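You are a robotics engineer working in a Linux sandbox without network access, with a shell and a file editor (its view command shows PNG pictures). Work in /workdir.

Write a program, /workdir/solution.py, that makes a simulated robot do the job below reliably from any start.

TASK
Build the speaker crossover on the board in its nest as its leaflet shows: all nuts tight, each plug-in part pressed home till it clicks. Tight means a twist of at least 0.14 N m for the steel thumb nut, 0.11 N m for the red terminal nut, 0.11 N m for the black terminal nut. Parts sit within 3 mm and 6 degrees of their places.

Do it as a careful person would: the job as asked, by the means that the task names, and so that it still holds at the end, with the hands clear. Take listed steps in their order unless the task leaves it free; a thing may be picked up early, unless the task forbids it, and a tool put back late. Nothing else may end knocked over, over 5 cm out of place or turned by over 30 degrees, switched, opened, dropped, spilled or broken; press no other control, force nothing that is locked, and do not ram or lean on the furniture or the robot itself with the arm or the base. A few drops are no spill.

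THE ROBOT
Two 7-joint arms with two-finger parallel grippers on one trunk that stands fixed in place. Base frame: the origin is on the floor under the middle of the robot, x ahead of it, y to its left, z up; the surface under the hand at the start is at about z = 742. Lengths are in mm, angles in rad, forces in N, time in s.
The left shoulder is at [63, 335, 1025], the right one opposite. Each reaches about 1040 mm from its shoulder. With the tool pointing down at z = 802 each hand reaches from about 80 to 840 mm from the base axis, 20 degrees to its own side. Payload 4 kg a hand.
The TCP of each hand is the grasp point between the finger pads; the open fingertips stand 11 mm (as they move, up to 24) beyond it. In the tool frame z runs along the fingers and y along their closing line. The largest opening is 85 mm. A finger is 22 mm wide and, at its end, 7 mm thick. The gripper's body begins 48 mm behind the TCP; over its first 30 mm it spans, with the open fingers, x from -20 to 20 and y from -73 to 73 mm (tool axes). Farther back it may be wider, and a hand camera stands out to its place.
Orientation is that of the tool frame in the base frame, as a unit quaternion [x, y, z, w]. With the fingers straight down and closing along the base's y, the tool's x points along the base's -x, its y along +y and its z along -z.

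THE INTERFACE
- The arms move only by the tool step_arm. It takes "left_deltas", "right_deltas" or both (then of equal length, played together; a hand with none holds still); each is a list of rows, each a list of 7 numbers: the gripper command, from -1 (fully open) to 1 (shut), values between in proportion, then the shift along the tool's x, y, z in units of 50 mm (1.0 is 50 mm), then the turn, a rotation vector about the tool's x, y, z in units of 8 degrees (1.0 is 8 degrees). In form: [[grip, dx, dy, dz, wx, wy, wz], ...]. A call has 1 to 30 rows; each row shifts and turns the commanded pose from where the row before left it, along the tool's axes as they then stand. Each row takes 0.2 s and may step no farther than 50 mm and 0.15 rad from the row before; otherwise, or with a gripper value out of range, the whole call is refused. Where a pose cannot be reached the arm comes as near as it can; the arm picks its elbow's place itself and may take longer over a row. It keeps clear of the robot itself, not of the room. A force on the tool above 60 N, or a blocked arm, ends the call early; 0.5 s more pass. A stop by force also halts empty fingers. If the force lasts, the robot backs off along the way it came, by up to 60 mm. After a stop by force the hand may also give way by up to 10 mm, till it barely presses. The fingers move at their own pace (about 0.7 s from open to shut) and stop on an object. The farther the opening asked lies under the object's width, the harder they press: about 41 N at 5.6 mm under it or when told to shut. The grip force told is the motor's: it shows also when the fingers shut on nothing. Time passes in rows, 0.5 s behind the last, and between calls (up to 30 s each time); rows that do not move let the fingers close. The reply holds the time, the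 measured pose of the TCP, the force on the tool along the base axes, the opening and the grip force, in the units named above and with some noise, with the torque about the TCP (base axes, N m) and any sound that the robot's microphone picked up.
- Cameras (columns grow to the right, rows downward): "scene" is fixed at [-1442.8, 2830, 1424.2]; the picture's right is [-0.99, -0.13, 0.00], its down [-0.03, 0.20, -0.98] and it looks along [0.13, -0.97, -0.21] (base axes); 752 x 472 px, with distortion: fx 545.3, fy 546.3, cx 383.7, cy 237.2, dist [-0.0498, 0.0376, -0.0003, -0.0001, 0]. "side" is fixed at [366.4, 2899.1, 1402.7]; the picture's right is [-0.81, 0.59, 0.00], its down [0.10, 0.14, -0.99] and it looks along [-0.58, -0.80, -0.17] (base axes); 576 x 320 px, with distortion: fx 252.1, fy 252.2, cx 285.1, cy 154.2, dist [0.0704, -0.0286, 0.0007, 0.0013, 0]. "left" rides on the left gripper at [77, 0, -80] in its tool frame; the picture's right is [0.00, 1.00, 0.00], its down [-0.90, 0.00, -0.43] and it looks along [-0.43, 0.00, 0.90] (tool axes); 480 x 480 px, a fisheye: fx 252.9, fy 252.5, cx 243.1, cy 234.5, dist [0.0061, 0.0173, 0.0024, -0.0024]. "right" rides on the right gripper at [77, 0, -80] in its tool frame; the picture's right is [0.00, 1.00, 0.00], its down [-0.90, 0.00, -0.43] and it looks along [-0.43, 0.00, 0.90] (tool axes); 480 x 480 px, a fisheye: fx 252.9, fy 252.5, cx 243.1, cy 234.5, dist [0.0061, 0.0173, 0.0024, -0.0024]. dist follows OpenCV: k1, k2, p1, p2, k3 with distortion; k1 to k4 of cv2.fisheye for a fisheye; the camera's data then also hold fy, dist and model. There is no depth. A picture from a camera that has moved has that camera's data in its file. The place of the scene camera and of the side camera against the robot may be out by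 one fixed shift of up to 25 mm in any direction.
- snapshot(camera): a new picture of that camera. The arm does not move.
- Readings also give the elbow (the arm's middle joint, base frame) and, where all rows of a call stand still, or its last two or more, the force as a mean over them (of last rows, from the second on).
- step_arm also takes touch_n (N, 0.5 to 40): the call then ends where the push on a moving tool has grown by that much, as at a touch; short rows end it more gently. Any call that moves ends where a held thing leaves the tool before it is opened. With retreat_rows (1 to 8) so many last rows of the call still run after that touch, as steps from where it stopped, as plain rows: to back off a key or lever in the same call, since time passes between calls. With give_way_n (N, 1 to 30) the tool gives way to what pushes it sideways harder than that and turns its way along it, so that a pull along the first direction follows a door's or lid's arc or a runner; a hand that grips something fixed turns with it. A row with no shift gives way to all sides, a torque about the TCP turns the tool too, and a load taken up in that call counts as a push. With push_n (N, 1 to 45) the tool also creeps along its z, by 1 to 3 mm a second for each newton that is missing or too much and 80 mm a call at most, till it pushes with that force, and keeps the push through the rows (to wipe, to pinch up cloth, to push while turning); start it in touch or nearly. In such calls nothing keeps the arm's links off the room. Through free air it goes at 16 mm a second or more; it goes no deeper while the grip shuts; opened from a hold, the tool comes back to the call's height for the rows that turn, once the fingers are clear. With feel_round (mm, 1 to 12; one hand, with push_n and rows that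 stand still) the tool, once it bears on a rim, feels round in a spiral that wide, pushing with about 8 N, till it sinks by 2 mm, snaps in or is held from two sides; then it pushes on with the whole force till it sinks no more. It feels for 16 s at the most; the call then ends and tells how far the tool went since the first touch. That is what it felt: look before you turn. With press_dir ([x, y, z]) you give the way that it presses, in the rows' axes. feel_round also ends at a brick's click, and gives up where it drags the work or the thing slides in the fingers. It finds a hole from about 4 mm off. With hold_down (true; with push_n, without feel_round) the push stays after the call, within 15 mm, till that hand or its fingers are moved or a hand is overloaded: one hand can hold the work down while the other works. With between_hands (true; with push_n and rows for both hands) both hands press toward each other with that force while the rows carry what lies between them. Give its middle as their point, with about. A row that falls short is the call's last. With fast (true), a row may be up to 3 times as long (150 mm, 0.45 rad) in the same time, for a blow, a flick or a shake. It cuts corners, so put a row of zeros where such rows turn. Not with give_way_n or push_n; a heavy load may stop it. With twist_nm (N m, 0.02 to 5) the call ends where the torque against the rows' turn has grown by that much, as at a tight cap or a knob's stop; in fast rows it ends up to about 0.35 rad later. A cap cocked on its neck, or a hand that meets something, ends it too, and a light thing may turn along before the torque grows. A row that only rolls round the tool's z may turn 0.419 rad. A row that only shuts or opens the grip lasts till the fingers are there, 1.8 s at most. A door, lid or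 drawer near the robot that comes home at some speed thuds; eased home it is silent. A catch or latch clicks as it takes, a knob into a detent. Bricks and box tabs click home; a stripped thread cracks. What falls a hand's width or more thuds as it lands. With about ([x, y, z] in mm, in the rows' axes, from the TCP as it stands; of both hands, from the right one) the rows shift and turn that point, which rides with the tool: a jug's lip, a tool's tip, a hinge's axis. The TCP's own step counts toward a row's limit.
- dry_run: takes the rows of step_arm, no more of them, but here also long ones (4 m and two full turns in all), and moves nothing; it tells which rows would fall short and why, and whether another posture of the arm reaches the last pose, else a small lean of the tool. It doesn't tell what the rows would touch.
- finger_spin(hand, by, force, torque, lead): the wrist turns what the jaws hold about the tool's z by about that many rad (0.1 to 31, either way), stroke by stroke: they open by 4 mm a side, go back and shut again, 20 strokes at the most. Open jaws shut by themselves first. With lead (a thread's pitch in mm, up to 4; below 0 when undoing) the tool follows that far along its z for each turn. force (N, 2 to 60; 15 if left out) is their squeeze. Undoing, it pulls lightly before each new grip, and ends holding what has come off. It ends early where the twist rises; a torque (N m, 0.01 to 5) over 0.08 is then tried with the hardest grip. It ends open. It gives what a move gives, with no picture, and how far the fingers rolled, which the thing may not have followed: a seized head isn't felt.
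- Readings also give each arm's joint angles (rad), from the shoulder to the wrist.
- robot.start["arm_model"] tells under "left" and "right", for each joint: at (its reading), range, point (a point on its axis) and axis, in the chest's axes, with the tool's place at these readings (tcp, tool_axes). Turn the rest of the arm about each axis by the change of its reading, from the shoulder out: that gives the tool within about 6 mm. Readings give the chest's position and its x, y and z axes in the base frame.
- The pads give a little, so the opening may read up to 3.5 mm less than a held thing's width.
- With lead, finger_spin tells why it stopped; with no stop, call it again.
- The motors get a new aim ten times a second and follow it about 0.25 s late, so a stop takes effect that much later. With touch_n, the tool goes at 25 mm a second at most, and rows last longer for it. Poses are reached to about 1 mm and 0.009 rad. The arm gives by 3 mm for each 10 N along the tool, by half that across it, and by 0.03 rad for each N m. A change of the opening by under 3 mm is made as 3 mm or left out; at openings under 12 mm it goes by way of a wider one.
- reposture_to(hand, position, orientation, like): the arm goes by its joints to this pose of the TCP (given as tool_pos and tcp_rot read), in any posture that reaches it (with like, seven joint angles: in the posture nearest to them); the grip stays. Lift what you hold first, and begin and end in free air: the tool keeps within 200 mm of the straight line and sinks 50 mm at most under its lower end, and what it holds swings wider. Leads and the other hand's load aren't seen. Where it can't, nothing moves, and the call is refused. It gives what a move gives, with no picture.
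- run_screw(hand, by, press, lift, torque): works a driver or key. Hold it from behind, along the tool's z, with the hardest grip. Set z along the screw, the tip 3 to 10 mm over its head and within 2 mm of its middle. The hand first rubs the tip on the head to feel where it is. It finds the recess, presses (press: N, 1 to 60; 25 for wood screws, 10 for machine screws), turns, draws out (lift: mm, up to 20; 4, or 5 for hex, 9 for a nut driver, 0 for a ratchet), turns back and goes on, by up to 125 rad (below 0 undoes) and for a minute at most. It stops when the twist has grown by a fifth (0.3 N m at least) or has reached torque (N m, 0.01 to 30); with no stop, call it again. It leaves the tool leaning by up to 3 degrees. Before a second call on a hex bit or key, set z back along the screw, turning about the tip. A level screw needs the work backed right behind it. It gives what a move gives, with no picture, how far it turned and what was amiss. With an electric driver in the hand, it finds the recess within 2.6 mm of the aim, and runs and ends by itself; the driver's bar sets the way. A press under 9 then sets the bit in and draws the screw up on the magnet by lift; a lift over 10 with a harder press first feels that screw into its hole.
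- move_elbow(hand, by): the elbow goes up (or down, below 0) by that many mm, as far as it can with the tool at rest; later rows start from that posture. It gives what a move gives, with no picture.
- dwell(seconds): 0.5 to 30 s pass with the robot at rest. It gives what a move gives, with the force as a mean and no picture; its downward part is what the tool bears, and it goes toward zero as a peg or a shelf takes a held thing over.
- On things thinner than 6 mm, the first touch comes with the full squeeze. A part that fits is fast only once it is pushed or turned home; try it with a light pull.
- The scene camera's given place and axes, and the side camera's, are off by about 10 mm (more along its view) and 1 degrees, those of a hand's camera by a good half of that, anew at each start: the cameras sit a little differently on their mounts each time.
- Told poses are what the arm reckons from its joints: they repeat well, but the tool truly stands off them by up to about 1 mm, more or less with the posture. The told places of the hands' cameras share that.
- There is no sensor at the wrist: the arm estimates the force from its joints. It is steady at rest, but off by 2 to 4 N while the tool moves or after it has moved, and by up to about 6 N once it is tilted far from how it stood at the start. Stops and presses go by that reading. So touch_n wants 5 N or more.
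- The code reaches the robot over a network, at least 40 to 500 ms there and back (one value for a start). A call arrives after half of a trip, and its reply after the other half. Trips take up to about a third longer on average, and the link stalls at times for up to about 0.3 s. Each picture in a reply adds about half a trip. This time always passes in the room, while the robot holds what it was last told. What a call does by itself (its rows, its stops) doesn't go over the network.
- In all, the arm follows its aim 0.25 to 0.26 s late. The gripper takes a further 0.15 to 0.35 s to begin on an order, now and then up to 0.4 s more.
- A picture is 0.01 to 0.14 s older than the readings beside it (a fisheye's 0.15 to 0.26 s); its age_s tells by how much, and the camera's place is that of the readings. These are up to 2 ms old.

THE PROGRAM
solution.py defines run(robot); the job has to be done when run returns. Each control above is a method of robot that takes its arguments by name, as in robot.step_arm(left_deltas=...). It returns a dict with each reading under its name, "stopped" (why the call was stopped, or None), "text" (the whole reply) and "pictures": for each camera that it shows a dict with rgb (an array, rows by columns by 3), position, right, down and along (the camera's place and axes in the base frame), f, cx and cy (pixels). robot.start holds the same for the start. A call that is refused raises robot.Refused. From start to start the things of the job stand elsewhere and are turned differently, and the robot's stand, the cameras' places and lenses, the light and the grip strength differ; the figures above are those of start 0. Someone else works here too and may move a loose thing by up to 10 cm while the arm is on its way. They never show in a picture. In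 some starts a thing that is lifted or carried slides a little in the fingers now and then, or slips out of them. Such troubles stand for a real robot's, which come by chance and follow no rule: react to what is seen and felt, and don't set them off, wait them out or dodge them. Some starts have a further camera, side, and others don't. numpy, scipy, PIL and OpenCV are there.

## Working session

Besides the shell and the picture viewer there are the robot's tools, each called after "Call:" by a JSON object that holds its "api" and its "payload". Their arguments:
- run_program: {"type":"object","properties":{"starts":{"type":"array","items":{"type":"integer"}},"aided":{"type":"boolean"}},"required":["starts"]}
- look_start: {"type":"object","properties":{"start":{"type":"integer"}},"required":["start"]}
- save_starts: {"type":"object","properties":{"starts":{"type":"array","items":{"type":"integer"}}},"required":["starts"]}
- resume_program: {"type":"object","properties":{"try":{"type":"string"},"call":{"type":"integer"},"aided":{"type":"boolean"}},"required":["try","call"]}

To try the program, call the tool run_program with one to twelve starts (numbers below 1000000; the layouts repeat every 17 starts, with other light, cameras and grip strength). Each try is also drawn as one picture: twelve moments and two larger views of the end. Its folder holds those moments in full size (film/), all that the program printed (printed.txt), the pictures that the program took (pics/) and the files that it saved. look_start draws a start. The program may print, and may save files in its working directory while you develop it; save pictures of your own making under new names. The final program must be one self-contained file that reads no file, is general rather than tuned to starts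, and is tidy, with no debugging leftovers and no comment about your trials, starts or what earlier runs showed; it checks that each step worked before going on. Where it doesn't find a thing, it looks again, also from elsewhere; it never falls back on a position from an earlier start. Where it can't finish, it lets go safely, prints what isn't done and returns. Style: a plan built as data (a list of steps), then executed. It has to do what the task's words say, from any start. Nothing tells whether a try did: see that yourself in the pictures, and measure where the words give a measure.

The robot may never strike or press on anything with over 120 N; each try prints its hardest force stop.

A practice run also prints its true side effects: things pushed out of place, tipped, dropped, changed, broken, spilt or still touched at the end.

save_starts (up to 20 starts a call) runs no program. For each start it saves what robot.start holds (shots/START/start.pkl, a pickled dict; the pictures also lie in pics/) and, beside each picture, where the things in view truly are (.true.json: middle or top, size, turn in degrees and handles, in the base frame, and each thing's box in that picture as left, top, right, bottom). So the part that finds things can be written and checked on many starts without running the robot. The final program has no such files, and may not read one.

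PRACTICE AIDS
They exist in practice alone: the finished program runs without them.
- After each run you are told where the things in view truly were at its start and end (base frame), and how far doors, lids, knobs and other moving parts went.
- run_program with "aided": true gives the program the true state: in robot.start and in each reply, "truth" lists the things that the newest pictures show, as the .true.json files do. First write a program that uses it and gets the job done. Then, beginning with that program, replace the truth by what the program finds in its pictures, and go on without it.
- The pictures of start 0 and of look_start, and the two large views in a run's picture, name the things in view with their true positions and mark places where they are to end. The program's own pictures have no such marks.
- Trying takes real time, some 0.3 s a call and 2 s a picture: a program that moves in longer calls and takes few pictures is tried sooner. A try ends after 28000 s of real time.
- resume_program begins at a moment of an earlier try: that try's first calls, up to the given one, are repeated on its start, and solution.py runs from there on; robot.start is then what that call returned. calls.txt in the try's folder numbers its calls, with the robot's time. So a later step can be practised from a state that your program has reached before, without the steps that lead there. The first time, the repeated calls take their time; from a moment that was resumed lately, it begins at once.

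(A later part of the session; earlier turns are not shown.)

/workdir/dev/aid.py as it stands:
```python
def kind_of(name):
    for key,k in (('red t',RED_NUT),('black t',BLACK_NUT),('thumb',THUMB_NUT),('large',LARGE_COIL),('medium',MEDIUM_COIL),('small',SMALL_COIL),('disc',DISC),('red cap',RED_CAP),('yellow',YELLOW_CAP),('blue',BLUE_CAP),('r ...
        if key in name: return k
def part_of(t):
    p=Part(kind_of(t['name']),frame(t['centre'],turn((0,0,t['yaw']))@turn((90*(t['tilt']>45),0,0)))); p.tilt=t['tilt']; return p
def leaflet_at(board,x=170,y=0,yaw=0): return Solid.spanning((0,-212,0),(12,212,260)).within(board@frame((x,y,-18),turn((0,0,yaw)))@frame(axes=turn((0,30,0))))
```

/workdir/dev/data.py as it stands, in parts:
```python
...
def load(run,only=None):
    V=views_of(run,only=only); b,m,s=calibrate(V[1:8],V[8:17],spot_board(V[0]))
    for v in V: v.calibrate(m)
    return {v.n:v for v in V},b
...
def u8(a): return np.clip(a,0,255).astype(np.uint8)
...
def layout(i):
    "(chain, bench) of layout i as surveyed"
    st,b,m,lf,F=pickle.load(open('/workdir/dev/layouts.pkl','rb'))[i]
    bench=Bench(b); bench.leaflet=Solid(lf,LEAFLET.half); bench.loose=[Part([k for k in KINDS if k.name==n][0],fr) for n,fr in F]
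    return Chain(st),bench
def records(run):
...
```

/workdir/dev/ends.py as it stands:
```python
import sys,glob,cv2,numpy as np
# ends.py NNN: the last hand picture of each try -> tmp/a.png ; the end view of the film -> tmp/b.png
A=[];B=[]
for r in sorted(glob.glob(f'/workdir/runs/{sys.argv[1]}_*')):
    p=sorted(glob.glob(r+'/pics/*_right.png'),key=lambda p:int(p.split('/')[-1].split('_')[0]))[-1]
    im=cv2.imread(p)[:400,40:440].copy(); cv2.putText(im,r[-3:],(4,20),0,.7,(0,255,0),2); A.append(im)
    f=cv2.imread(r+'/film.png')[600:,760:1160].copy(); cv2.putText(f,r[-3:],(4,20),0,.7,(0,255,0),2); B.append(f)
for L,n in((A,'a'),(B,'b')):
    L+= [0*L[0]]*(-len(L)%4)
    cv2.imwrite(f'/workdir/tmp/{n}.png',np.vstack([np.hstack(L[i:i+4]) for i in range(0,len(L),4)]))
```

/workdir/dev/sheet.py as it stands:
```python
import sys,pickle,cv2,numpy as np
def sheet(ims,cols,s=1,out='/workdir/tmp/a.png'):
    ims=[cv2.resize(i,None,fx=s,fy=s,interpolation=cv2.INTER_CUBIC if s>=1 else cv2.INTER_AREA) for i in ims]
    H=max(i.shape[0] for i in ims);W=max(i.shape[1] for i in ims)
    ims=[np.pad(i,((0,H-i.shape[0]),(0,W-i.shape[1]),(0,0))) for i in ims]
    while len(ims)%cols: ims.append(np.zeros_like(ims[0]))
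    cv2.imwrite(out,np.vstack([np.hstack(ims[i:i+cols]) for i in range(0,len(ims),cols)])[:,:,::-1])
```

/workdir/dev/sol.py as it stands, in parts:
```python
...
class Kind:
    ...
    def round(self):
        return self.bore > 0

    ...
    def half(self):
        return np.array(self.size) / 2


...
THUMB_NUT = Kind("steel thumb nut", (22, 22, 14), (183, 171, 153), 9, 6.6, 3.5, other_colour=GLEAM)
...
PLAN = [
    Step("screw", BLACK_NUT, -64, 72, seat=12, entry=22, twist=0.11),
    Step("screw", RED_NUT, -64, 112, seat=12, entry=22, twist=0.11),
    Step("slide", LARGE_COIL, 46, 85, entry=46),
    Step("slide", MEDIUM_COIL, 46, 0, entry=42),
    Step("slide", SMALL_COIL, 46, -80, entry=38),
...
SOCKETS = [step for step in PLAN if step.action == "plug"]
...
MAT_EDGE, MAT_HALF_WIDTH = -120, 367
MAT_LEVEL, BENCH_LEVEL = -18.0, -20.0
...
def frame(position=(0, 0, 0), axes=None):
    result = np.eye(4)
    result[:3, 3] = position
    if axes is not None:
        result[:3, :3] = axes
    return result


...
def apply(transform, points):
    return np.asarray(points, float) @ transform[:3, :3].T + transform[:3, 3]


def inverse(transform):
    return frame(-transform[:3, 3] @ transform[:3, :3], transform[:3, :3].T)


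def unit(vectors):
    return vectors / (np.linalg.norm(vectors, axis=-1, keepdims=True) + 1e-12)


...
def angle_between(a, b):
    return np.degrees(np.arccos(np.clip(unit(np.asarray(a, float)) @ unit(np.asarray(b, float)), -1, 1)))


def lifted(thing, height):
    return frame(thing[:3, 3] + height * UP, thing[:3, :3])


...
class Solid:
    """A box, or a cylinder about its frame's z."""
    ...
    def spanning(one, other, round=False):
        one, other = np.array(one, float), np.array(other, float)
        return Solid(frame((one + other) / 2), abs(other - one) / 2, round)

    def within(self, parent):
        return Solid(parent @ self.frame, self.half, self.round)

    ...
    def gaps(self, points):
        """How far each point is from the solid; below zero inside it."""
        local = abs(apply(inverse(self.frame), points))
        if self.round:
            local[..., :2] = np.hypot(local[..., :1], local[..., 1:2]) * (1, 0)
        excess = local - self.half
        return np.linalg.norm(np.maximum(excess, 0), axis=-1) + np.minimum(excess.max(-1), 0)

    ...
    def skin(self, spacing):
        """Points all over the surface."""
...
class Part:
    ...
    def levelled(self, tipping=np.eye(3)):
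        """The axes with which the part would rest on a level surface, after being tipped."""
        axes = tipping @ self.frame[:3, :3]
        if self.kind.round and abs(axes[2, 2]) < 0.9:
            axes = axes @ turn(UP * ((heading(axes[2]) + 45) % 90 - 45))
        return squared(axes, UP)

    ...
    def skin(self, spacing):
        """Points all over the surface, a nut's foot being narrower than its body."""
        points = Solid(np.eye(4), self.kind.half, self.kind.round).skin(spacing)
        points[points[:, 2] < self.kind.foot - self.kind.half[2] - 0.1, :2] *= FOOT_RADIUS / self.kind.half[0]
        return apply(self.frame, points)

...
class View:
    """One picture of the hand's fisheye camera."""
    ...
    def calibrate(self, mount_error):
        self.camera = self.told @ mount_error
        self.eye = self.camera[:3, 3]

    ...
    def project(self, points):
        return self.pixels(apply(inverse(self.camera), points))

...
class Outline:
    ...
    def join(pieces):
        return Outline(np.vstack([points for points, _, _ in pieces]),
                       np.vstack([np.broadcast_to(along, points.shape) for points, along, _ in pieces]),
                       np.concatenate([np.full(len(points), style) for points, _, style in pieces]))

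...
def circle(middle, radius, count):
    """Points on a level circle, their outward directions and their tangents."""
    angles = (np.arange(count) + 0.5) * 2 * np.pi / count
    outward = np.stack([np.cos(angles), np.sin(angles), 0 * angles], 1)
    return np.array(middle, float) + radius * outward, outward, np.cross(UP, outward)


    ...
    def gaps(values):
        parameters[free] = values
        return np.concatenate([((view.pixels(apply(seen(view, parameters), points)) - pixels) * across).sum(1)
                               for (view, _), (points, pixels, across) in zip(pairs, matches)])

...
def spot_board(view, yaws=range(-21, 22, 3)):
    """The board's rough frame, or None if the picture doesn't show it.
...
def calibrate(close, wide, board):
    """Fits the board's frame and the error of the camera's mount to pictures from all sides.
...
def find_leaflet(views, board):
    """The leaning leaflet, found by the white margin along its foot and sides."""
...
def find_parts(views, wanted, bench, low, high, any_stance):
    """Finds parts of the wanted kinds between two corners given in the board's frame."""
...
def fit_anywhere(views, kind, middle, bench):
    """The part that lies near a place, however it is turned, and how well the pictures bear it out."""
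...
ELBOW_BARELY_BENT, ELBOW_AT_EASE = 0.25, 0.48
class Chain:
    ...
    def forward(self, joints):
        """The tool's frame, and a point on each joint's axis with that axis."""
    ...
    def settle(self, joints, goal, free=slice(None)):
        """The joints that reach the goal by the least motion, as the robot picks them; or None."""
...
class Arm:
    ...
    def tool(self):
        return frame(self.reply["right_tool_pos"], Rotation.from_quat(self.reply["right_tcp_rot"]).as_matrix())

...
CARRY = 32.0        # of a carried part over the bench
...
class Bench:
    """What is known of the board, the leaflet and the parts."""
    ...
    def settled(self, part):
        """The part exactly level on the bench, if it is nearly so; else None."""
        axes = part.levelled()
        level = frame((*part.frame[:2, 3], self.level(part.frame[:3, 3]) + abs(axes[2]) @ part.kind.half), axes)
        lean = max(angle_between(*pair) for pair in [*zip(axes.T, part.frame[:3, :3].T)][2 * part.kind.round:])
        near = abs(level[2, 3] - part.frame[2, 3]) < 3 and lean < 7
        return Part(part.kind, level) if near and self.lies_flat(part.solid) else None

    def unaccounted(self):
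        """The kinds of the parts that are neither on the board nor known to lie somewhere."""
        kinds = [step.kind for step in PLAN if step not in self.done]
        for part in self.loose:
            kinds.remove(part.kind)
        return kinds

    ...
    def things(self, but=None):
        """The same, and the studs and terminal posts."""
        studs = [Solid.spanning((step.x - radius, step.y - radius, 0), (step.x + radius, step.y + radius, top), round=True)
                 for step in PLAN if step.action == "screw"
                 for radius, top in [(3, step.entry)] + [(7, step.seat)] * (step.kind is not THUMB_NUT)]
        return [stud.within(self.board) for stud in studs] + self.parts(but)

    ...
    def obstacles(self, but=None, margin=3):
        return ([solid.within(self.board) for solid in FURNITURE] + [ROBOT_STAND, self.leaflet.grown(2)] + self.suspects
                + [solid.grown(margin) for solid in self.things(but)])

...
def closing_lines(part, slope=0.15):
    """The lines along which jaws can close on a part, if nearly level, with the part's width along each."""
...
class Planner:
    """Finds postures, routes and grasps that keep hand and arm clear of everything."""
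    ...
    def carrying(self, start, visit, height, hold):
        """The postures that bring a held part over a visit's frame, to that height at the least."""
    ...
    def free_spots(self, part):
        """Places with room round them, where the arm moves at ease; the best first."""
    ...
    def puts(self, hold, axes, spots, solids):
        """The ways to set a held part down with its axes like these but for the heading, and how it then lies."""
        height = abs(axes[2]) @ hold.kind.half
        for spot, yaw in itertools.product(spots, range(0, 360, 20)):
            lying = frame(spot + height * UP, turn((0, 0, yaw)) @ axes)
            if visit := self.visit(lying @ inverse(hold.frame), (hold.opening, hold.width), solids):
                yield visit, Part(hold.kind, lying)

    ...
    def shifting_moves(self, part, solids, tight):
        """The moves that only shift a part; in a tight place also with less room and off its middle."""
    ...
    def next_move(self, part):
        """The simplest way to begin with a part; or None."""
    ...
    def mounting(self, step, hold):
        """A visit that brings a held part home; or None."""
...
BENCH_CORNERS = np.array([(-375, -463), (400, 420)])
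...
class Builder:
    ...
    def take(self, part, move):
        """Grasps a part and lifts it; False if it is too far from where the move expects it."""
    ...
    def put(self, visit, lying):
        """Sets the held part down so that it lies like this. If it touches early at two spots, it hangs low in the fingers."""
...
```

View /workdir/tmp/a.png

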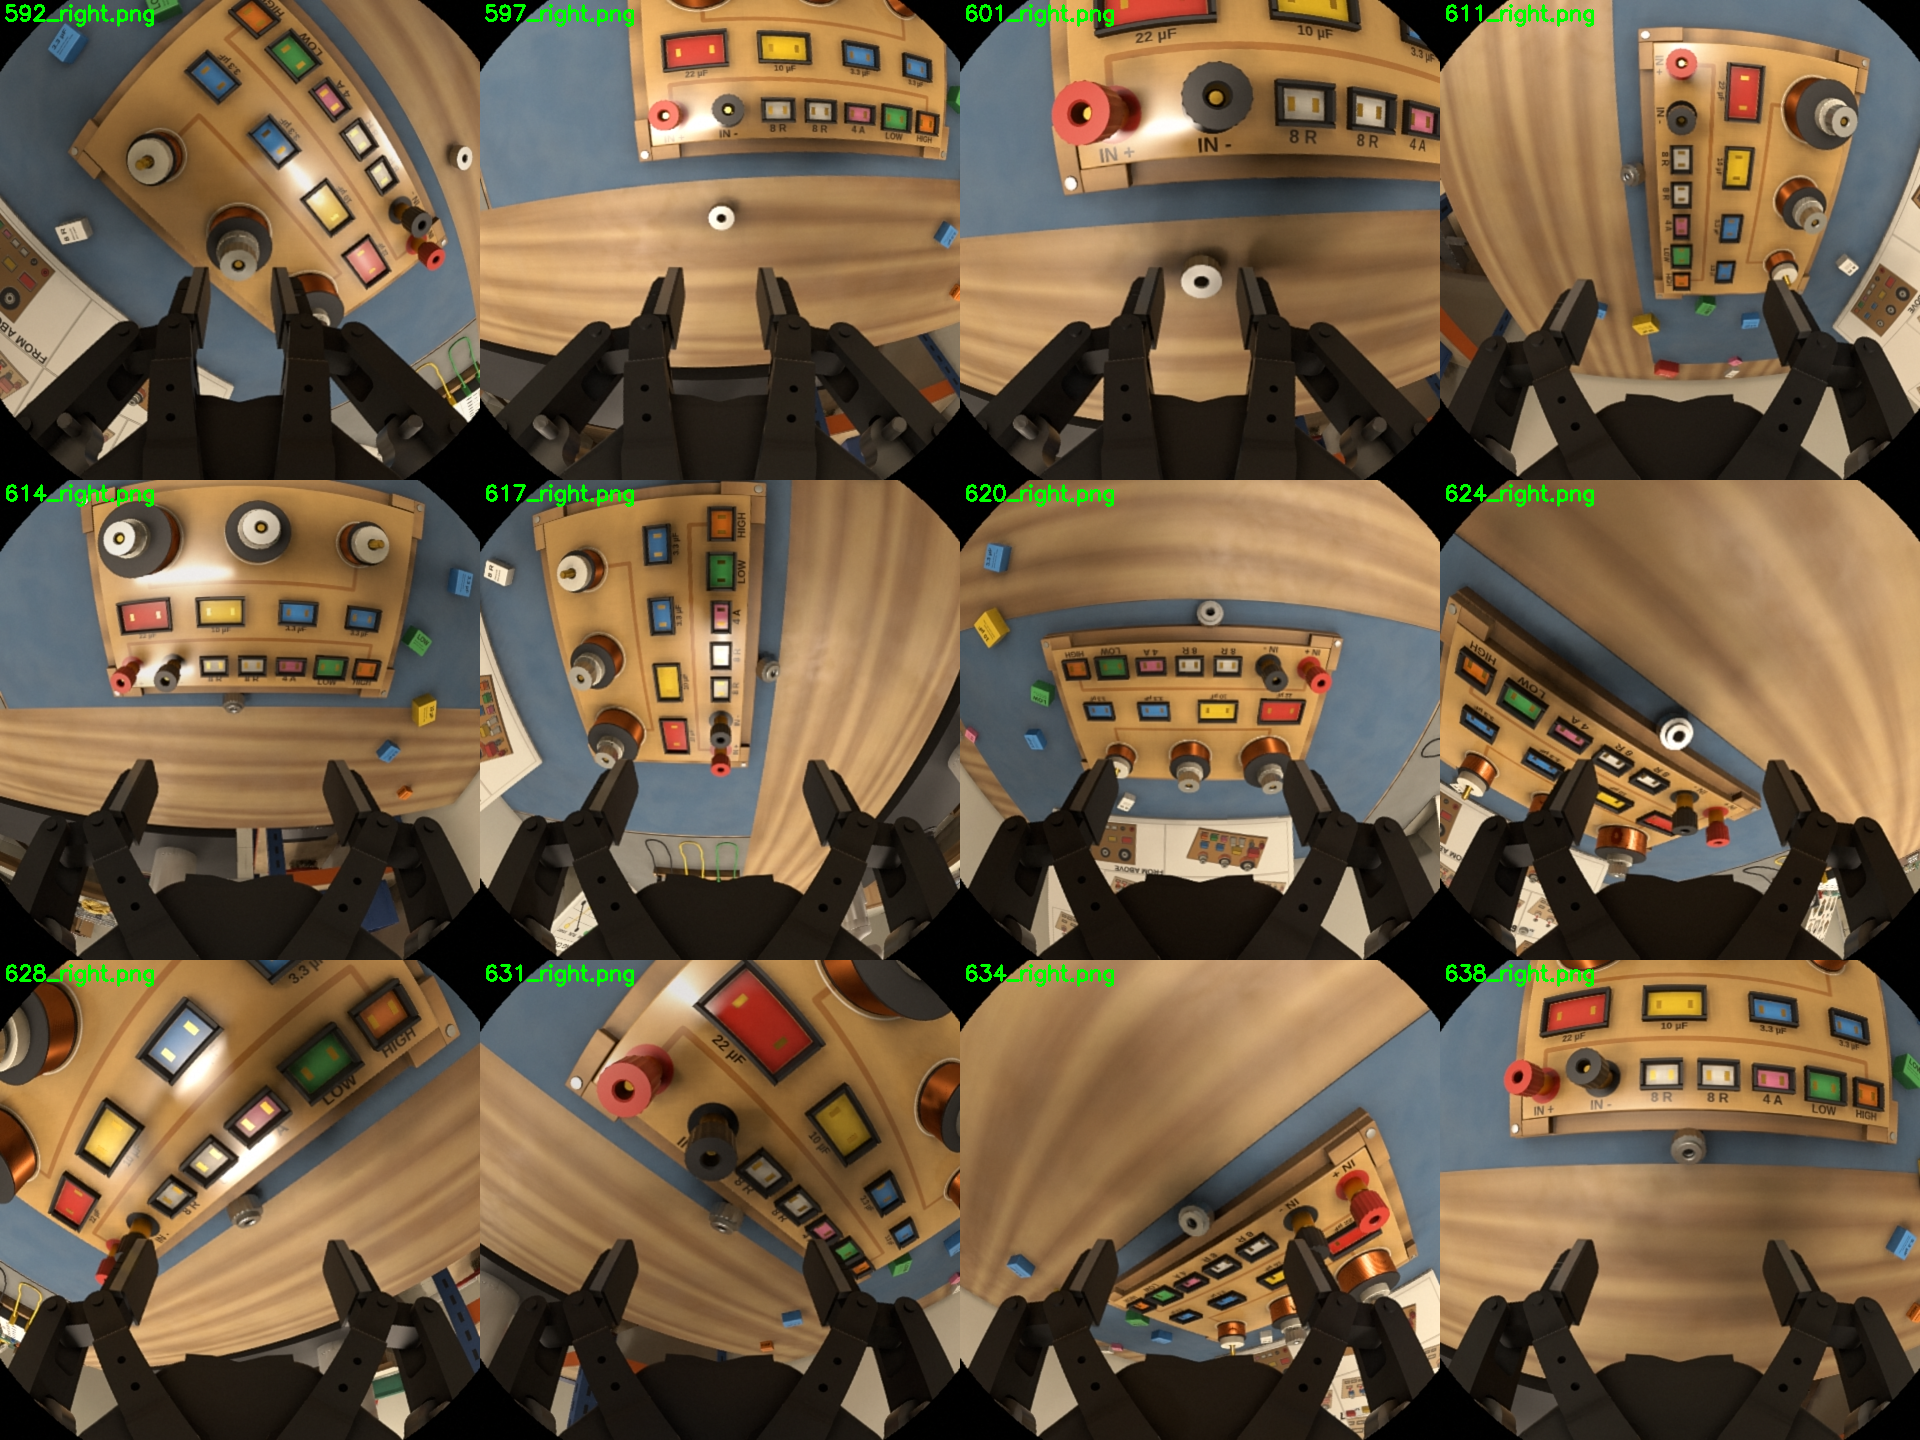

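```bash
cd /workdir && cat >> dev/data.py <<'E'
def plain_views(run):
    "views of a final-build run (no log): opening taken as 85"
    fs=sorted(glob.glob(f'/workdir/runs/{run}/pics/*_right.png'),key=lambda p:int(p.split('/')[-1].split('_')[0]))[1:]
    V=[]
    for f in fs:
        v=View({**json.load(open(f[:-3]+'json')),'rgb':cv2.imread(f)[:,:,::-1]},85,np.eye(4)); v.n=int(f.split('/')[-1].split('_')[0]); V.append(v)
    b,m,s=calibrate(V[1:8],V[8:17],spot_board(V[0]))
    for v in V: v.calibrate(m)
    return V,b
E
cat > tmp/t590.py <<'E'
exec(open('/workdir/dev/data.py').read())
V,b=plain_views('017_start590')
chain,bench0=layout(590%17)
bench=Bench(b); bench.leaflet=find_leaflet(V[8:17],b)
bench.loose=find_parts(V[8:17],bench.unaccounted(),bench,*BENCH_CORNERS,any_stance=False)
bench.done=PLAN[:10]; bench.loose=[p for p in bench.loose if not p.kind.round]
part,merit=fit_anywhere(V[-5:],THUMB_NUT,np.array([461,-466,754.]),bench)
print(merit,part.frame, apply(inverse(b),part.frame[:3,3]))
pickle.dump((b,bench.leaflet.frame,[(p.kind.name,p.frame) for p in bench.loose],part.frame),open('tmp/s590.pkl','wb'))
bench.loose.insert(0,part)
pl=Planner(chain,bench); t=time.time(); print(pl.next_move(part),time.time()-t)
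for tight in (0,1):
    print(tight,[(m.hold.width,m.hold.opening,m.take.tool[:3,1].round(2),m.take.tool[:3,2].round(2)) for m,_ in itertools.islice(pl.shifting_moves(part,bench.obstacles(part,1.5),tight),4)])
print([l for l in closing_lines(part)])
E
python3 tmp/t590.py
```

```text
0.6573357045887546 [[   0.35    0.8    -0.49  462.43]
 [  -0.92    0.39   -0.02 -465.94]
 [   0.17    0.46    0.87  750.55]
 [   0.      0.      0.      1.  ]] [-106.99   18.49   -9.67]
None 3.9885385036468506
0 []
1 [(22, 28, array([0.02, 1.  , 0.  ]), array([ 0.,  0., -1.])), (22, 28, array([-0.02, -1.  ,  0.  ]), array([ 0.,  0., -1.])), (22, 28, array([0.02, 1.  , 0.  ]), array([ 0.,  0., -1.])), (22, 29, array([-0.13,  0.99,  0.  ]), array([ 0.,  0., -1.]))]
[(array([0.02, 1.  , 0.04]), 22), (array([-0.13,  0.99, -0.05]), 22), (array([-0.02, -1.  , -0.04]), 22), (array([ 0.13, -0.99,  0.05]), 22), (array([0.17, 0.98, 0.12]), 22), (array([-0.28,  0.95, -0.13]), 22), (array([-0.17, -0.98, -0.12]), 22), (array([ 0.28, -0.95,  0.13]), 22)]
```

```bash
cd /workdir && cat tmp/fuzz.py; cat tmp/t_reach.py; python3 -c "import mujoco" ; python3 -c "import pybullet"; nproc; cat > tmp/t572.py <<'E'
exec(open('/workdir/dev/data.py').read())
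R=records('016_start572')
for r in R[-4:]: print(r[:3], [getattr(a,'frame',a) for a in r[3]])
E
python3 tmp/t572.py
```

```text
import sys;sys.path.insert(0,'/workdir/dev')
from data import *
import traceback
rng=np.random.default_rng(int(sys.argv[1])); t0=time.time(); N=0; HW=[]
sol.note=lambda *a: HW.append(a)
while time.time()-t0<float(sys.argv[2]):
    r=rng.integers(17); i=rng.integers(20); ch,b=layout(r)
    for step in PLAN[:i]:
        b.loose.remove(next(p for p in b.loose if p.kind is step.kind)); b.done.append(step)
    step=PLAN[i]; part=next(p for p in b.loose if p.kind is step.kind); k=part.kind
    for _ in range(50):
        a=rng.uniform(0,6.28); d=rng.uniform(40,100); axes=turn((0,0,rng.uniform(0,360)))@(part.frame[:3,:3] if rng.random()<0.7 else stances(k)[rng.integers(len(stances(k)))])
        pos=part.frame[:3,3]+d*np.array([np.cos(a),np.sin(a),0]); pos[2]=b.level(pos)+abs(axes[2])@k.half; p=Part(k,frame(pos,axes))
        if b.lies_flat(p.solid) and min(s.gaps(p.skin(6)).min() for s in b.obstacles(part,0)[2:])>12: break
    else: continue
    b.loose.remove(part); b.loose.insert(0,p); pl=Planner(ch,b); N+=1; where=f"L{r} {k.name} {apply(inverse(b.board),pos).round()} base {pos.round()}"; t1=time.time()
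    try:
        for n in range(7):
            mv=pl.next_move(p)
            if mv is None: print('NONE',n,where,round(time.time()-t1),flush=True); break
            b.loose.remove(p)
            tool=frame(p.frame[:3,3]+rng.normal(0,1,3)*(1,1,0),turn((0,0,rng.normal(0,2))))@frame(-p.frame[:3,3])@mv.take.tool
            start=ch.settle(mv.take.joints,lifted(tool,CARRY))
            if start is None: print('unreach',where,mv.take.joints[3],flush=True); start=ch.settle(mv.take.joints,lifted(mv.take.tool,CARRY))
            if not mv.put:
                v=pl.mounting(step,mv.hold)
                if v is None: print('NOMOUNT',where)
                else: pl.carrying(start,v,step.entry-step.seat+15,mv.hold)
                break
            pl.carrying(start,mv.put,CARRY,mv.hold)
            p=Part(k,mv.put.tool@mv.hold.frame); b.loose.insert(0,p)
        else: print('LOOP',where)
    except Exception: print('EXC',where,traceback.format_exc()[-400:],flush=True)
print(N,'cases',len(HW),'high ways')
import sys;sys.path.insert(0,'/workdir/dev')
from data import *
from multiprocessing import Pool
import re,os
def cases(no):
    f=f'/workdir/tmp/parts{no}.pkl'
    if os.path.exists(f): return pickle.load(open(f,'rb'))
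    S,I=pickle.load(open(f'/workdir/tmp/cases{no}.pkl','rb'))
    with Pool(2) as P: out=P.map(fit,[i for i in I if i[5] or i[4]])
    pickle.dump(out,open(f,'wb')); return out
def fit(s):
    run,n,name,place,t,acc=s; _,_,kind,_,bench=[r for r in records(run) if r[0]==n and r[1]=='inspected'][0]
    p,m=fit_anywhere(last_views(run,n,5),kind,place,bench); return run,n,p.frame,m,t
def one(c):
    run,n,fr,m,t=c; _,_,kind,_,bench=[r for r in records(run) if r[0]==n and r[1]=='inspected'][0]
    p=Part(kind,fr); p=bench.settled(p) or p; bench.loose.append(p); pl=Planner(Chain(pickle.load(open(f'/workdir/runs/{run}/log.pkl','rb'))[2]),bench); t0=time.time()
    import signal,traceback
    def boom(*a): raise TimeoutError(' '.join(f.name for f in traceback.extract_stack() if 'sol.py' in f.filename)[:150])
    signal.signal(signal.SIGALRM,boom); signal.alarm(int(os.environ.get('T',8)))
    try: mv=pl.next_move(p)
    except TimeoutError as e: return True,f"{run[-3:]} {n} {kind.name[:12]} {apply(inverse(bench.board),fr[:3,3]).round()} tilt={angle_between(fr[:3,2],UP):.0f} SLOW {e} 99s"
    signal.alarm(0)
    tight=mv and mv.hold.opening-2*p.reach(mv.take.tool[:3,1])<7.5
    return (mv is None or tight or not bench.settled(p)),f"{run[-3:]} {n} {kind.name[:12]} {apply(inverse(bench.board),fr[:3,3]).round()} tilt={angle_between(fr[:3,2],UP):.0f} "+('NONE' if mv is None else f"{'TIGHT' if tight else ''} w={mv.hold.width:.0f}/{mv.hold.opening:.0f} at={(mv.hold.frame[:3,3]-(0,0,fingertip(mv.hold.width))).round()} tooltilt={angle_between(mv.take.tool[:3,2],-UP):.0f} put={mv.put is not None and round(angle_between(mv.put.tool[:3,2],-UP))}")+f" {time.time()-t0:.0f}s"
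if __name__=='__main__':
    C=[c for c in cases(sys.argv[1]) if c[3]>0.5]
    C=[c for c in C if len(sys.argv)<3 or f"{c[0][-3:]}:{c[1]}" in sys.argv[2:]]
    with Pool(2) as P: [print(r[1],flush=True) for r in P.imap_unordered(one,C) if r[0] or float(r[1].split()[-1][:-1])>15]
2
(397, 'search', Kind(name='clamp disc', size=(27, 27, 8), colour=(239, 227, 206), grip_depth=6, bore=7.4, foot=0.0, other_colour=(255, 255, 255), label='')) [1, array([ 739.95, -386.51,  745.96]), array([0.26]), array([ -28.74, -144.85,  291.26,  175.15])]
(413, 'inspected', Kind(name='clamp disc', size=(27, 27, 8), colour=(239, 227, 206), grip_depth=6, bore=7.4, foot=0.0, other_colour=(255, 255, 255), label='')) [array([ 739.95, -386.51,  745.96])]
(473, 'search', Kind(name='clamp disc', size=(27, 27, 8), colour=(239, 227, 206), grip_depth=6, bore=7.4, foot=0.0, other_colour=(255, 255, 255), label='')) [0, array([ 583.6 , -379.9 ,  767.03]), array([0.34, 0.17]), array([-142.8 , -108.58,  177.2 ,  211.42])]
(493, 'inspected', Kind(name='clamp disc', size=(27, 27, 8), colour=(239, 227, 206), grip_depth=6, bore=7.4, foot=0.0, other_colour=(255, 255, 255), label='')) [array([ 583.6 , -379.9 ,  767.03])]Traceback (most recent call last):
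  File "<string>", line 1, in <module>
    import pybullet
ModuleNotFoundError: No module named 'pybullet'
```

```bash
cd /workdir && python3 dev/ends.py 017; cat dev/hooks.py; cat dev/x_stress.py; cat dev/x_full.py
```

```text
import sys,os,pickle; sys.path.insert(0,'/workdir/dev')
from rec import Rec
np.set_printoptions(precision=2,suppress=True,linewidth=200)
exec(open('/workdir/dev/aid.py').read())
REC=None
Part.__repr__=lambda p: f"<{p.kind.name} {p.frame[:3,3].round(1)} top={p.frame[:3,2].round(2)} x={heading(p.frame[:,0]):.0f} {np.array(getattr(p,'stats',[]))}>"
def note(*a,truth=None,bench=None):
    if REC is None: return
    if bench is not None:
        with open('bench.pkl','ab') as f: pickle.dump((len(REC.log)-1,a[0],a[1],a[2:3] if a[0]=='inspected' else a[2:],bench.board,bench.leaflet.frame,[(p.kind.name,p.frame) for p in bench.loose],[PLAN.index(s) for s in bench.done]),f)
    if truth is not None:
        T=[part_of(t) for t in REC.log[-1][2].get('truth',[]) if kind_of(t['name']) is truth.kind]
        if T:
            r=min(T,key=lambda r:np.linalg.norm(r.frame[:3,3]-truth.frame[:3,3])); a=(*a,'ERR',(truth.frame[:3,3]-r.frame[:3,3]).round(1),*(['tilt',r.tilt] if a[0]=='inspected' else []))
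    REC.note(*[round(float(x),2) if isinstance(x,(float,np.floating)) else x for x in a])
def record(robot):
    global REC
    import atexit
    REC=Rec(robot); return REC
colour_spots.bulk=np.zeros(0)
import random,traceback
RND=random.SystemRandom()
def drop(self,why):
    note('DROP',why,self.hold.kind.name,(self.arm.tool@self.hold.frame)[:3,3]); self.arm.jaws(self.hold.width+9); self.arm.jaws(0); self.must(True)
def sabotage(self):
    if self.hold and RND.random()<0.02: drop(self,'carry')
Builder.sabotage=sabotage
_see_hold=Builder.see_hold
def see_hold(self,view):
    _see_hold(self,view)
    if RND.random()<0.06: drop(self,'lineup')
Builder.see_hold=see_hold
def run(robot):
    robot=record(robot); b=Builder(robot); failed=[]
    try:
        b.get_ready()
        for i,step in enumerate(PLAN):
            if any((PLAN[j].x,PLAN[j].y)==(step.x,step.y) for j in failed): continue
            note('STEP',i,step.kind.name)
            try: b.do(step)
            except Trouble as t:
                note('FAILED',i,t); print('FAILED',i,t); failed.append(i); b.hold=None; b.arm.jaws(40); b.rise()
                break
        b.finish()
    except Exception:
        note(traceback.format_exc()); print('CRASH',traceback.format_exc()[-300:])
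    print('failed',failed); REC.save()
_run=run
def run(robot):
    try: _run(robot)
    except Exception:
        import traceback; note(traceback.format_exc()); print('CRASH',traceback.format_exc()[-300:]); REC.save()
```

View /workdir/tmp/a.png

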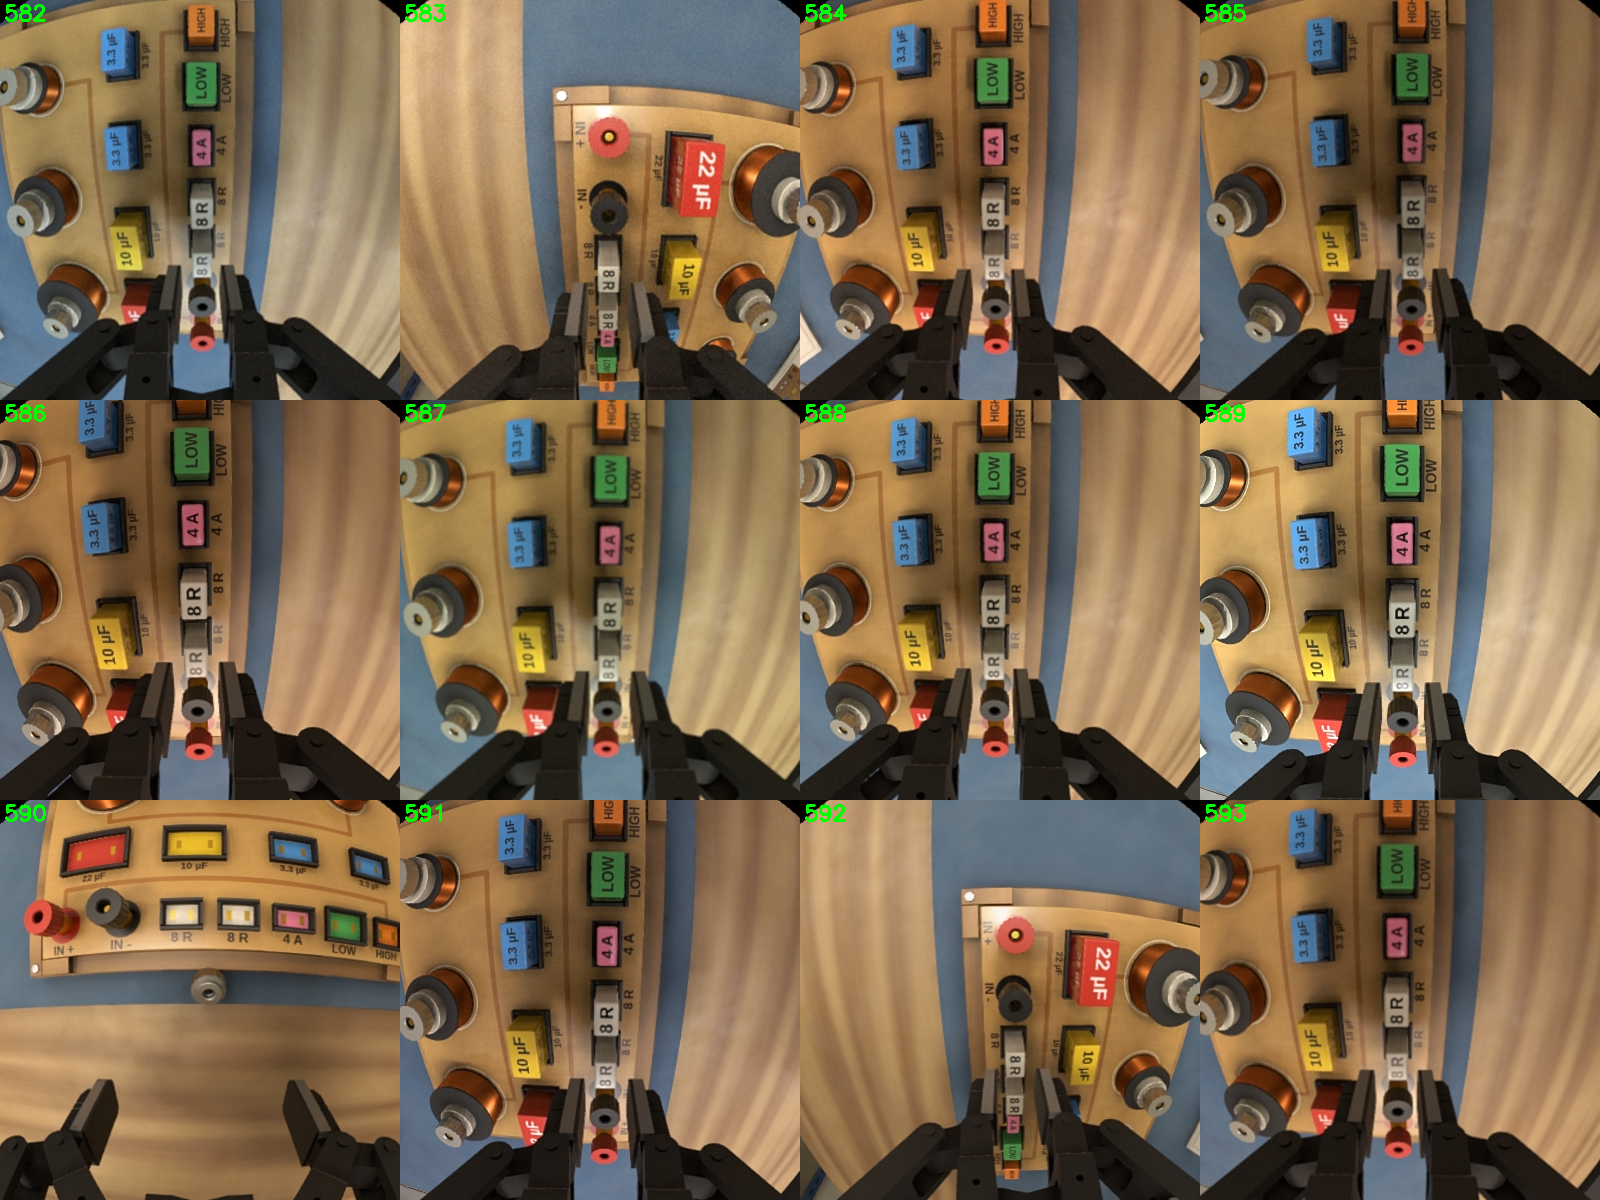

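```bash
cd /workdir && cat > tmp/drops.py <<'E'
# my own rough physics model of the kit: resting poses of parts dropped along the planned carrying ways -> tmp/dropsN.pkl
import sys;sys.path.insert(0,'/workdir/dev')
from data import *
import mujoco
def geom(s,extra=''):
    q=Rotation.from_matrix(s.frame[:3,:3]).as_quat()[[3,0,1,2]]; f=lambda a:' '.join(f'{x:.6f}' for x in a)
    size=s.half[[0,2]] if s.round else s.half
    return f'<geom type="{"cylinder" if s.round else "box"}" size="{f(size/1000)}" pos="{f(s.frame[:3,3]/1000)}" quat="{f(q)}" {extra}/>'
def world(b,kind):
    S=[Solid.spanning((-375,-463,-60),(400,900,BENCH_LEVEL)),Solid.spanning((MAT_EDGE,-MAT_HALF_WIDTH,-60),(400,900,MAT_LEVEL)),
       Solid.spanning((-96,-141,-60),(96,141,-8)),Solid.spanning((-85,-130,-60),(85,130,0))]
    for x,y in itertools.product((-1,1),repeat=2): S+=[Solid.spanning((96*x,141*y,-9),(86*x,114*y,2)),Solid.spanning((96*x,141*y,-9),(69*x,131*y,2))]
    for s in SOCKETS:
        hx,hy=s.kind.half[[1,0]]
        for g in(-1,1): S+=[Solid.spanning((s.x+g*(hx+.4),s.y-hy-3.35,-5),(s.x+g*(hx+3.35),s.y+hy+3.35,4.8)),Solid.spanning((s.x-hx-3.35,s.y+g*(hy+.4),-5),(s.x+hx+3.35,s.y+g*(hy+3.35),4.8))]
    S=[s.within(b.board) for s in S]+b.things()+[b.leaflet]
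    r,_,h=kind.half
    own=[Solid.spanning((-r,-r,kind.foot-h),(r,r,h),True),Solid.spanning((-6.5,-6.5,-h),(6.5,6.5,kind.foot-h),True)] if kind.foot else [Solid(np.eye(4),kind.half,kind.round)]
    return mujoco.MjModel.from_xml_string('<mujoco><option timestep="0.001" cone="elliptic"><flag multiccd="enable"/></option><default><geom friction="0.6 0.002 0.0003" condim="6" solref="0.004 1"/></default><worldbody>'
        +''.join(map(geom,S))+'<body><freejoint/>'+''.join(geom(s,'density="2000"') for s in own)+'</body></worldbody></mujoco>')
def fall(m,fr,vel,rng):
    d=mujoco.MjData(m); d.qpos[:3]=fr[:3,3]/1000; d.qpos[3:]=Rotation.from_matrix(fr[:3,:3]).as_quat()[[3,0,1,2]]; d.qvel[:3]=vel; d.qvel[3:]=rng.normal(0,3,3)
    mujoco.mj_step(m,d,2000)
    return frame(d.qpos[:3]*1000,Rotation.from_quat(d.qpos[3:][[1,2,3,0]]).as_matrix())
def state(r,i):
    ch,b=layout(r)
    for step in PLAN[:i]:
        b.loose.remove(next(p for p in b.loose if p.kind is step.kind)); b.done.append(step)
    return ch,b,next(p for p in b.loose if p.kind is PLAN[i].kind)
if __name__=='__main__':
    rng=np.random.default_rng(int(sys.argv[1])); t0=time.time(); out=[]
    while time.time()-t0<float(sys.argv[2]):
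        r=rng.integers(17); i=rng.integers(20); ch,b,p=state(r,i); step=PLAN[i]; pl=Planner(ch,b); poses=[]
        for n in range(5):
            mv=pl.next_move(p)
            if not mv: break
            b.loose.remove(p); start=ch.settle(mv.take.joints,lifted(mv.take.tool,CARRY))
            v=mv.put or pl.mounting(step,mv.hold); way=[start,*pl.carrying(start,v,CARRY if mv.put else step.entry-step.seat+15,mv.hold)]
            poses+=[ch.forward(q)[0]@mv.hold.frame for a,c in zip(way,way[1:]) for q in np.linspace(a,c,4)[1:]]
            if not mv.put: break
            p=Part(p.kind,mv.put.tool@mv.hold.frame); b.loose.insert(0,p)
        if not mv: continue
        m=world(b,step.kind)
        for k in rng.integers(1,len(poses),10):
            out.append((r,i,fall(m,poses[k],unit((poses[k]-poses[k-1])[:3,3])*rng.uniform(0,.2),rng)))
    pickle.dump(out,open(f'/workdir/tmp/drops{sys.argv[1]}.pkl','wb')); print(len(out))
E
export OMP_NUM_THREADS=1; (python3 tmp/drops.py 1 200 & python3 tmp/drops.py 2 200; wait)
```

```text
2410
1690
```

```bash
cd /workdir && cat > tmp/t_drops.py <<'E'
import sys;sys.path.insert(0,'/workdir/dev');sys.path.insert(0,'/workdir/tmp')
from drops import *
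from multiprocessing import Pool
import collections
D=[d for n in (1,2) for d in pickle.load(open(f'/workdir/tmp/drops{n}.pkl','rb'))]
def case(k):
    r,i,fr=D[k]; ch,b,p=state(r,i); b.loose.remove(p); p=Part(p.kind,fr); p=b.settled(p) or p; b.loose.insert(0,p); return ch,b,p
def sort(k):
    ch,b,p=case(k); pos=apply(inverse(b.board),p.frame[:3,3]); s=PLAN[D[k][1]]
    if pos[2]<-30: return 'floor'
    if np.hypot(*(pos[:2]-(s.x,s.y)))<2.5 and p.frame[2,2]>.99: return 'home'
    room=min(o.gaps(p.skin(6)).min() for o in b.obstacles(p,0)[2:])
    return 'free' if b.settled(p) and room>15 else 'board' if (abs(pos[:2])<(96,141)).all() else 'near'
def one(k):
    ch,b,p=case(k); t=time.time(); mv=Planner(ch,b).next_move(p)
    return k,mv is not None,time.time()-t,f"{k} L{D[k][0]} s{D[k][1]} {p.kind.name} {apply(inverse(b.board),p.frame[:3,3]).round()} z-axis {p.frame[:3,2].round(2)} lean {angle_between(p.frame[:3,2],p.levelled()[:,2]):.0f}"
if __name__=='__main__':
    f='/workdir/tmp/sorts.pkl'
    with Pool(2) as P:
        if not os.path.exists(f): pickle.dump(P.map(sort,range(len(D))),open(f,'wb'))
        S=pickle.load(open(f,'rb')); print(collections.Counter(S))
        K=[k for k,s in enumerate(S) if s in('board','near')]; np.random.default_rng(0).shuffle(K)
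        K=K[slice(*map(int,sys.argv[1].split(':')))] if ':' in sys.argv[1] else list(map(int,sys.argv[1:]))
        R=[]
        for r in P.imap_unordered(one,K):
            R.append(r)
            if not r[1] or r[2]>20: print('ok  ' if r[1] else 'NONE',r[3],f'{r[2]:.0f}s',flush=True)
    print(len(R),'cases',sum(not r[1] for r in R),'none; mean s',np.mean([r[2] for r in R]).round(1)); print(*[r[0] for r in R if not r[1]])
E
export OMP_NUM_THREADS=1; timeout 570 python3 tmp/t_drops.py 0:200
```

```text
Counter({'free': 1764, 'board': 1197, 'near': 1133, 'floor': 5, 'home': 1})
NONE 3106 L8 s2 large coil [16. 99. 28.] z-axis [-0.55  0.33  0.77] lean 40 4s
NONE 2786 L16 s4 small coil [  1. 113.  13.] z-axis [0.28 0.   0.96] lean 16 4s
NONE 1024 L5 s0 black terminal nut [-65. -30.  12.] z-axis [-0.33  0.    0.94] lean 19 4s
NONE 3481 L15 s18 white resistor [-98.  -3.  -2.] z-axis [-0.69  0.52 -0.5 ] lean 30 1s
NONE 3541 L11 s5 clamp disc [104.  39.  -8.] z-axis [0.49 0.   0.87] lean 29 4s
NONE 3504 L7 s0 black terminal nut [-110.   40.   -8.] z-axis [-0.84  0.54  0.  ] lean 0 3s
NONE 3021 L2 s0 black terminal nut [-117.   28.   -7.] z-axis [0.41 0.67 0.61] lean 38 4s
NONE 1909 L4 s19 white resistor [-34.  55.   9.] z-axis [0.61 0.78 0.16] lean 9 2s
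NONE 2098 L15 s5 clamp disc [100. 100.  -6.] z-axis [ 0.65 -0.    0.76] lean 41 4s
NONE 412 L14 s12 blue capacitor [-47. 100.   7.] z-axis [-0.82  0.58  0.  ] lean 0 3s
NONE 2560 L14 s0 black terminal nut [-17. -95.  11.] z-axis [0.71 0.   0.71] lean 45 3s
NONE 2393 L6 s4 small coil [  53. -168.   -3.] z-axis [-0.22  0.31  0.93] lean 22 2s
200 cases 12 none; mean s 0.8
3106 2786 1024 3481 3541 3504 3021 1909 2098 412 2560 2393
```

```bash
cd /workdir && cat > tmp/why.py <<'E'
import sys;sys.path.insert(0,'/workdir/tmp')
from t_drops import *
def why(k):
    ch,b,p=case(k); pl=Planner(ch,b); pl.least_bend=ELBOW_BARELY_BENT; solids=b.obstacles(p); spots=pl.free_spots(p)
    M=list(itertools.islice(pl.shifting_moves(p,b.obstacles(p,1.5),True),30))
    ok=[next(pl.puts(m.hold,a,spots[:2],solids),None) is not None for m,a in M]
    return f"{k} {p.kind.name} moves {len(M)} puts {''.join('.#'[o] for o in ok)}"
if __name__=='__main__':
    with Pool(2) as P: [print(r) for r in P.imap(why,map(int,sys.argv[1:]))]
E
export OMP_NUM_THREADS=1; python3 tmp/why.py 3106 2786 1024 3481 3541 3504 3021 1909 2098 412 2560 2393; cat dev/ed.py
```

```text
3106 large coil moves 30 puts ............##############..##
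2786 small coil moves 30 puts ..........#..#..##.##...#####.
1024 black terminal nut moves 30 puts ....#.##.#####################
3481 white resistor moves 0 puts 
3541 clamp disc moves 22 puts ..........###...##....
3504 black terminal nut moves 0 puts 
3021 black terminal nut moves 2 puts ..
1909 white resistor moves 0 puts 
2098 clamp disc moves 2 puts ..
412 blue capacitor moves 0 puts 
2560 black terminal nut moves 30 puts ....................##########
2393 small coil moves 30 puts ........######..#....###.#####
def sub(path,a,b,n=1):
    s=open(path).read(); assert s.count(a)>=1,(path,a); assert n==0 or s.count(a)==n,(path,a,s.count(a)); open(path,'w').write(s.replace(a,b))
def between(path,a,b,new):
    s=open(path).read(); i=s.index(a); j=s.index(b,i) if b else len(s); open(path,'w').write(s[:i]+new+s[j:])
HEAD,VIEW,PARTS,STRAY,ARM,BENCH,JOB=['/workdir/src/'+n+'.py' for n in ('10_head','20_view','30_parts','35_stray','50_arm','55_bench','70_job')]
```

```bash
cd /workdir && cp -r src tmp/src_017 && cat > tmp/nest.py <<'E'
exec(open('/workdir/dev/data.py').read())
V,b=plain_views('017_start590'); V={v.n:v for v in V}
ims=[]
def box(lo,hi):
    c=np.array(list(itertools.product(*zip(lo,hi))),float)
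    return [np.linspace(p,q,60) for p,q in itertools.combinations(c,2) if (p!=q).sum()==1 and (p[2]==hi[2] or q[2]==hi[2])]
for n,pt in ((624,(-90,-120,-5)),(634,(-90,120,-5)),(624,(-90,120,-5)),(601,(-90,120,-5)),(628,(-90,-120,-5)),(592,(85,-130,-5))):
    v=V[n]; P=apply(b,pt); c=v.project(P); R=45*253/np.linalg.norm(P-v.eye); size=560; S=size/(2*R)
    M=np.array([[S,0,size/2-S*c[0]],[0,S,size/2-S*c[1]]]); im=cv2.warpAffine(u8(v.rgb),M,(size,size),flags=cv2.INTER_CUBIC)
    for (lo,hi),col in (((( -96,-141,-18),(96,141,-8)),(0,255,0)),(((-85,-130,-3),(85,130,0)),(255,0,255))):
        for e in box(lo,hi):
            for q in v.project(apply(b,e)): cv2.circle(im,tuple(np.rint(M@np.r_[q,1]).astype(int)),1,col,-1)
    ims.append(im)
cv2.imwrite('tmp/a.png',np.vstack([np.hstack(ims[:3]),np.hstack(ims[3:])])[:,:,::-1])
E
python3 tmp/nest.py
```

```text
(no output)
```

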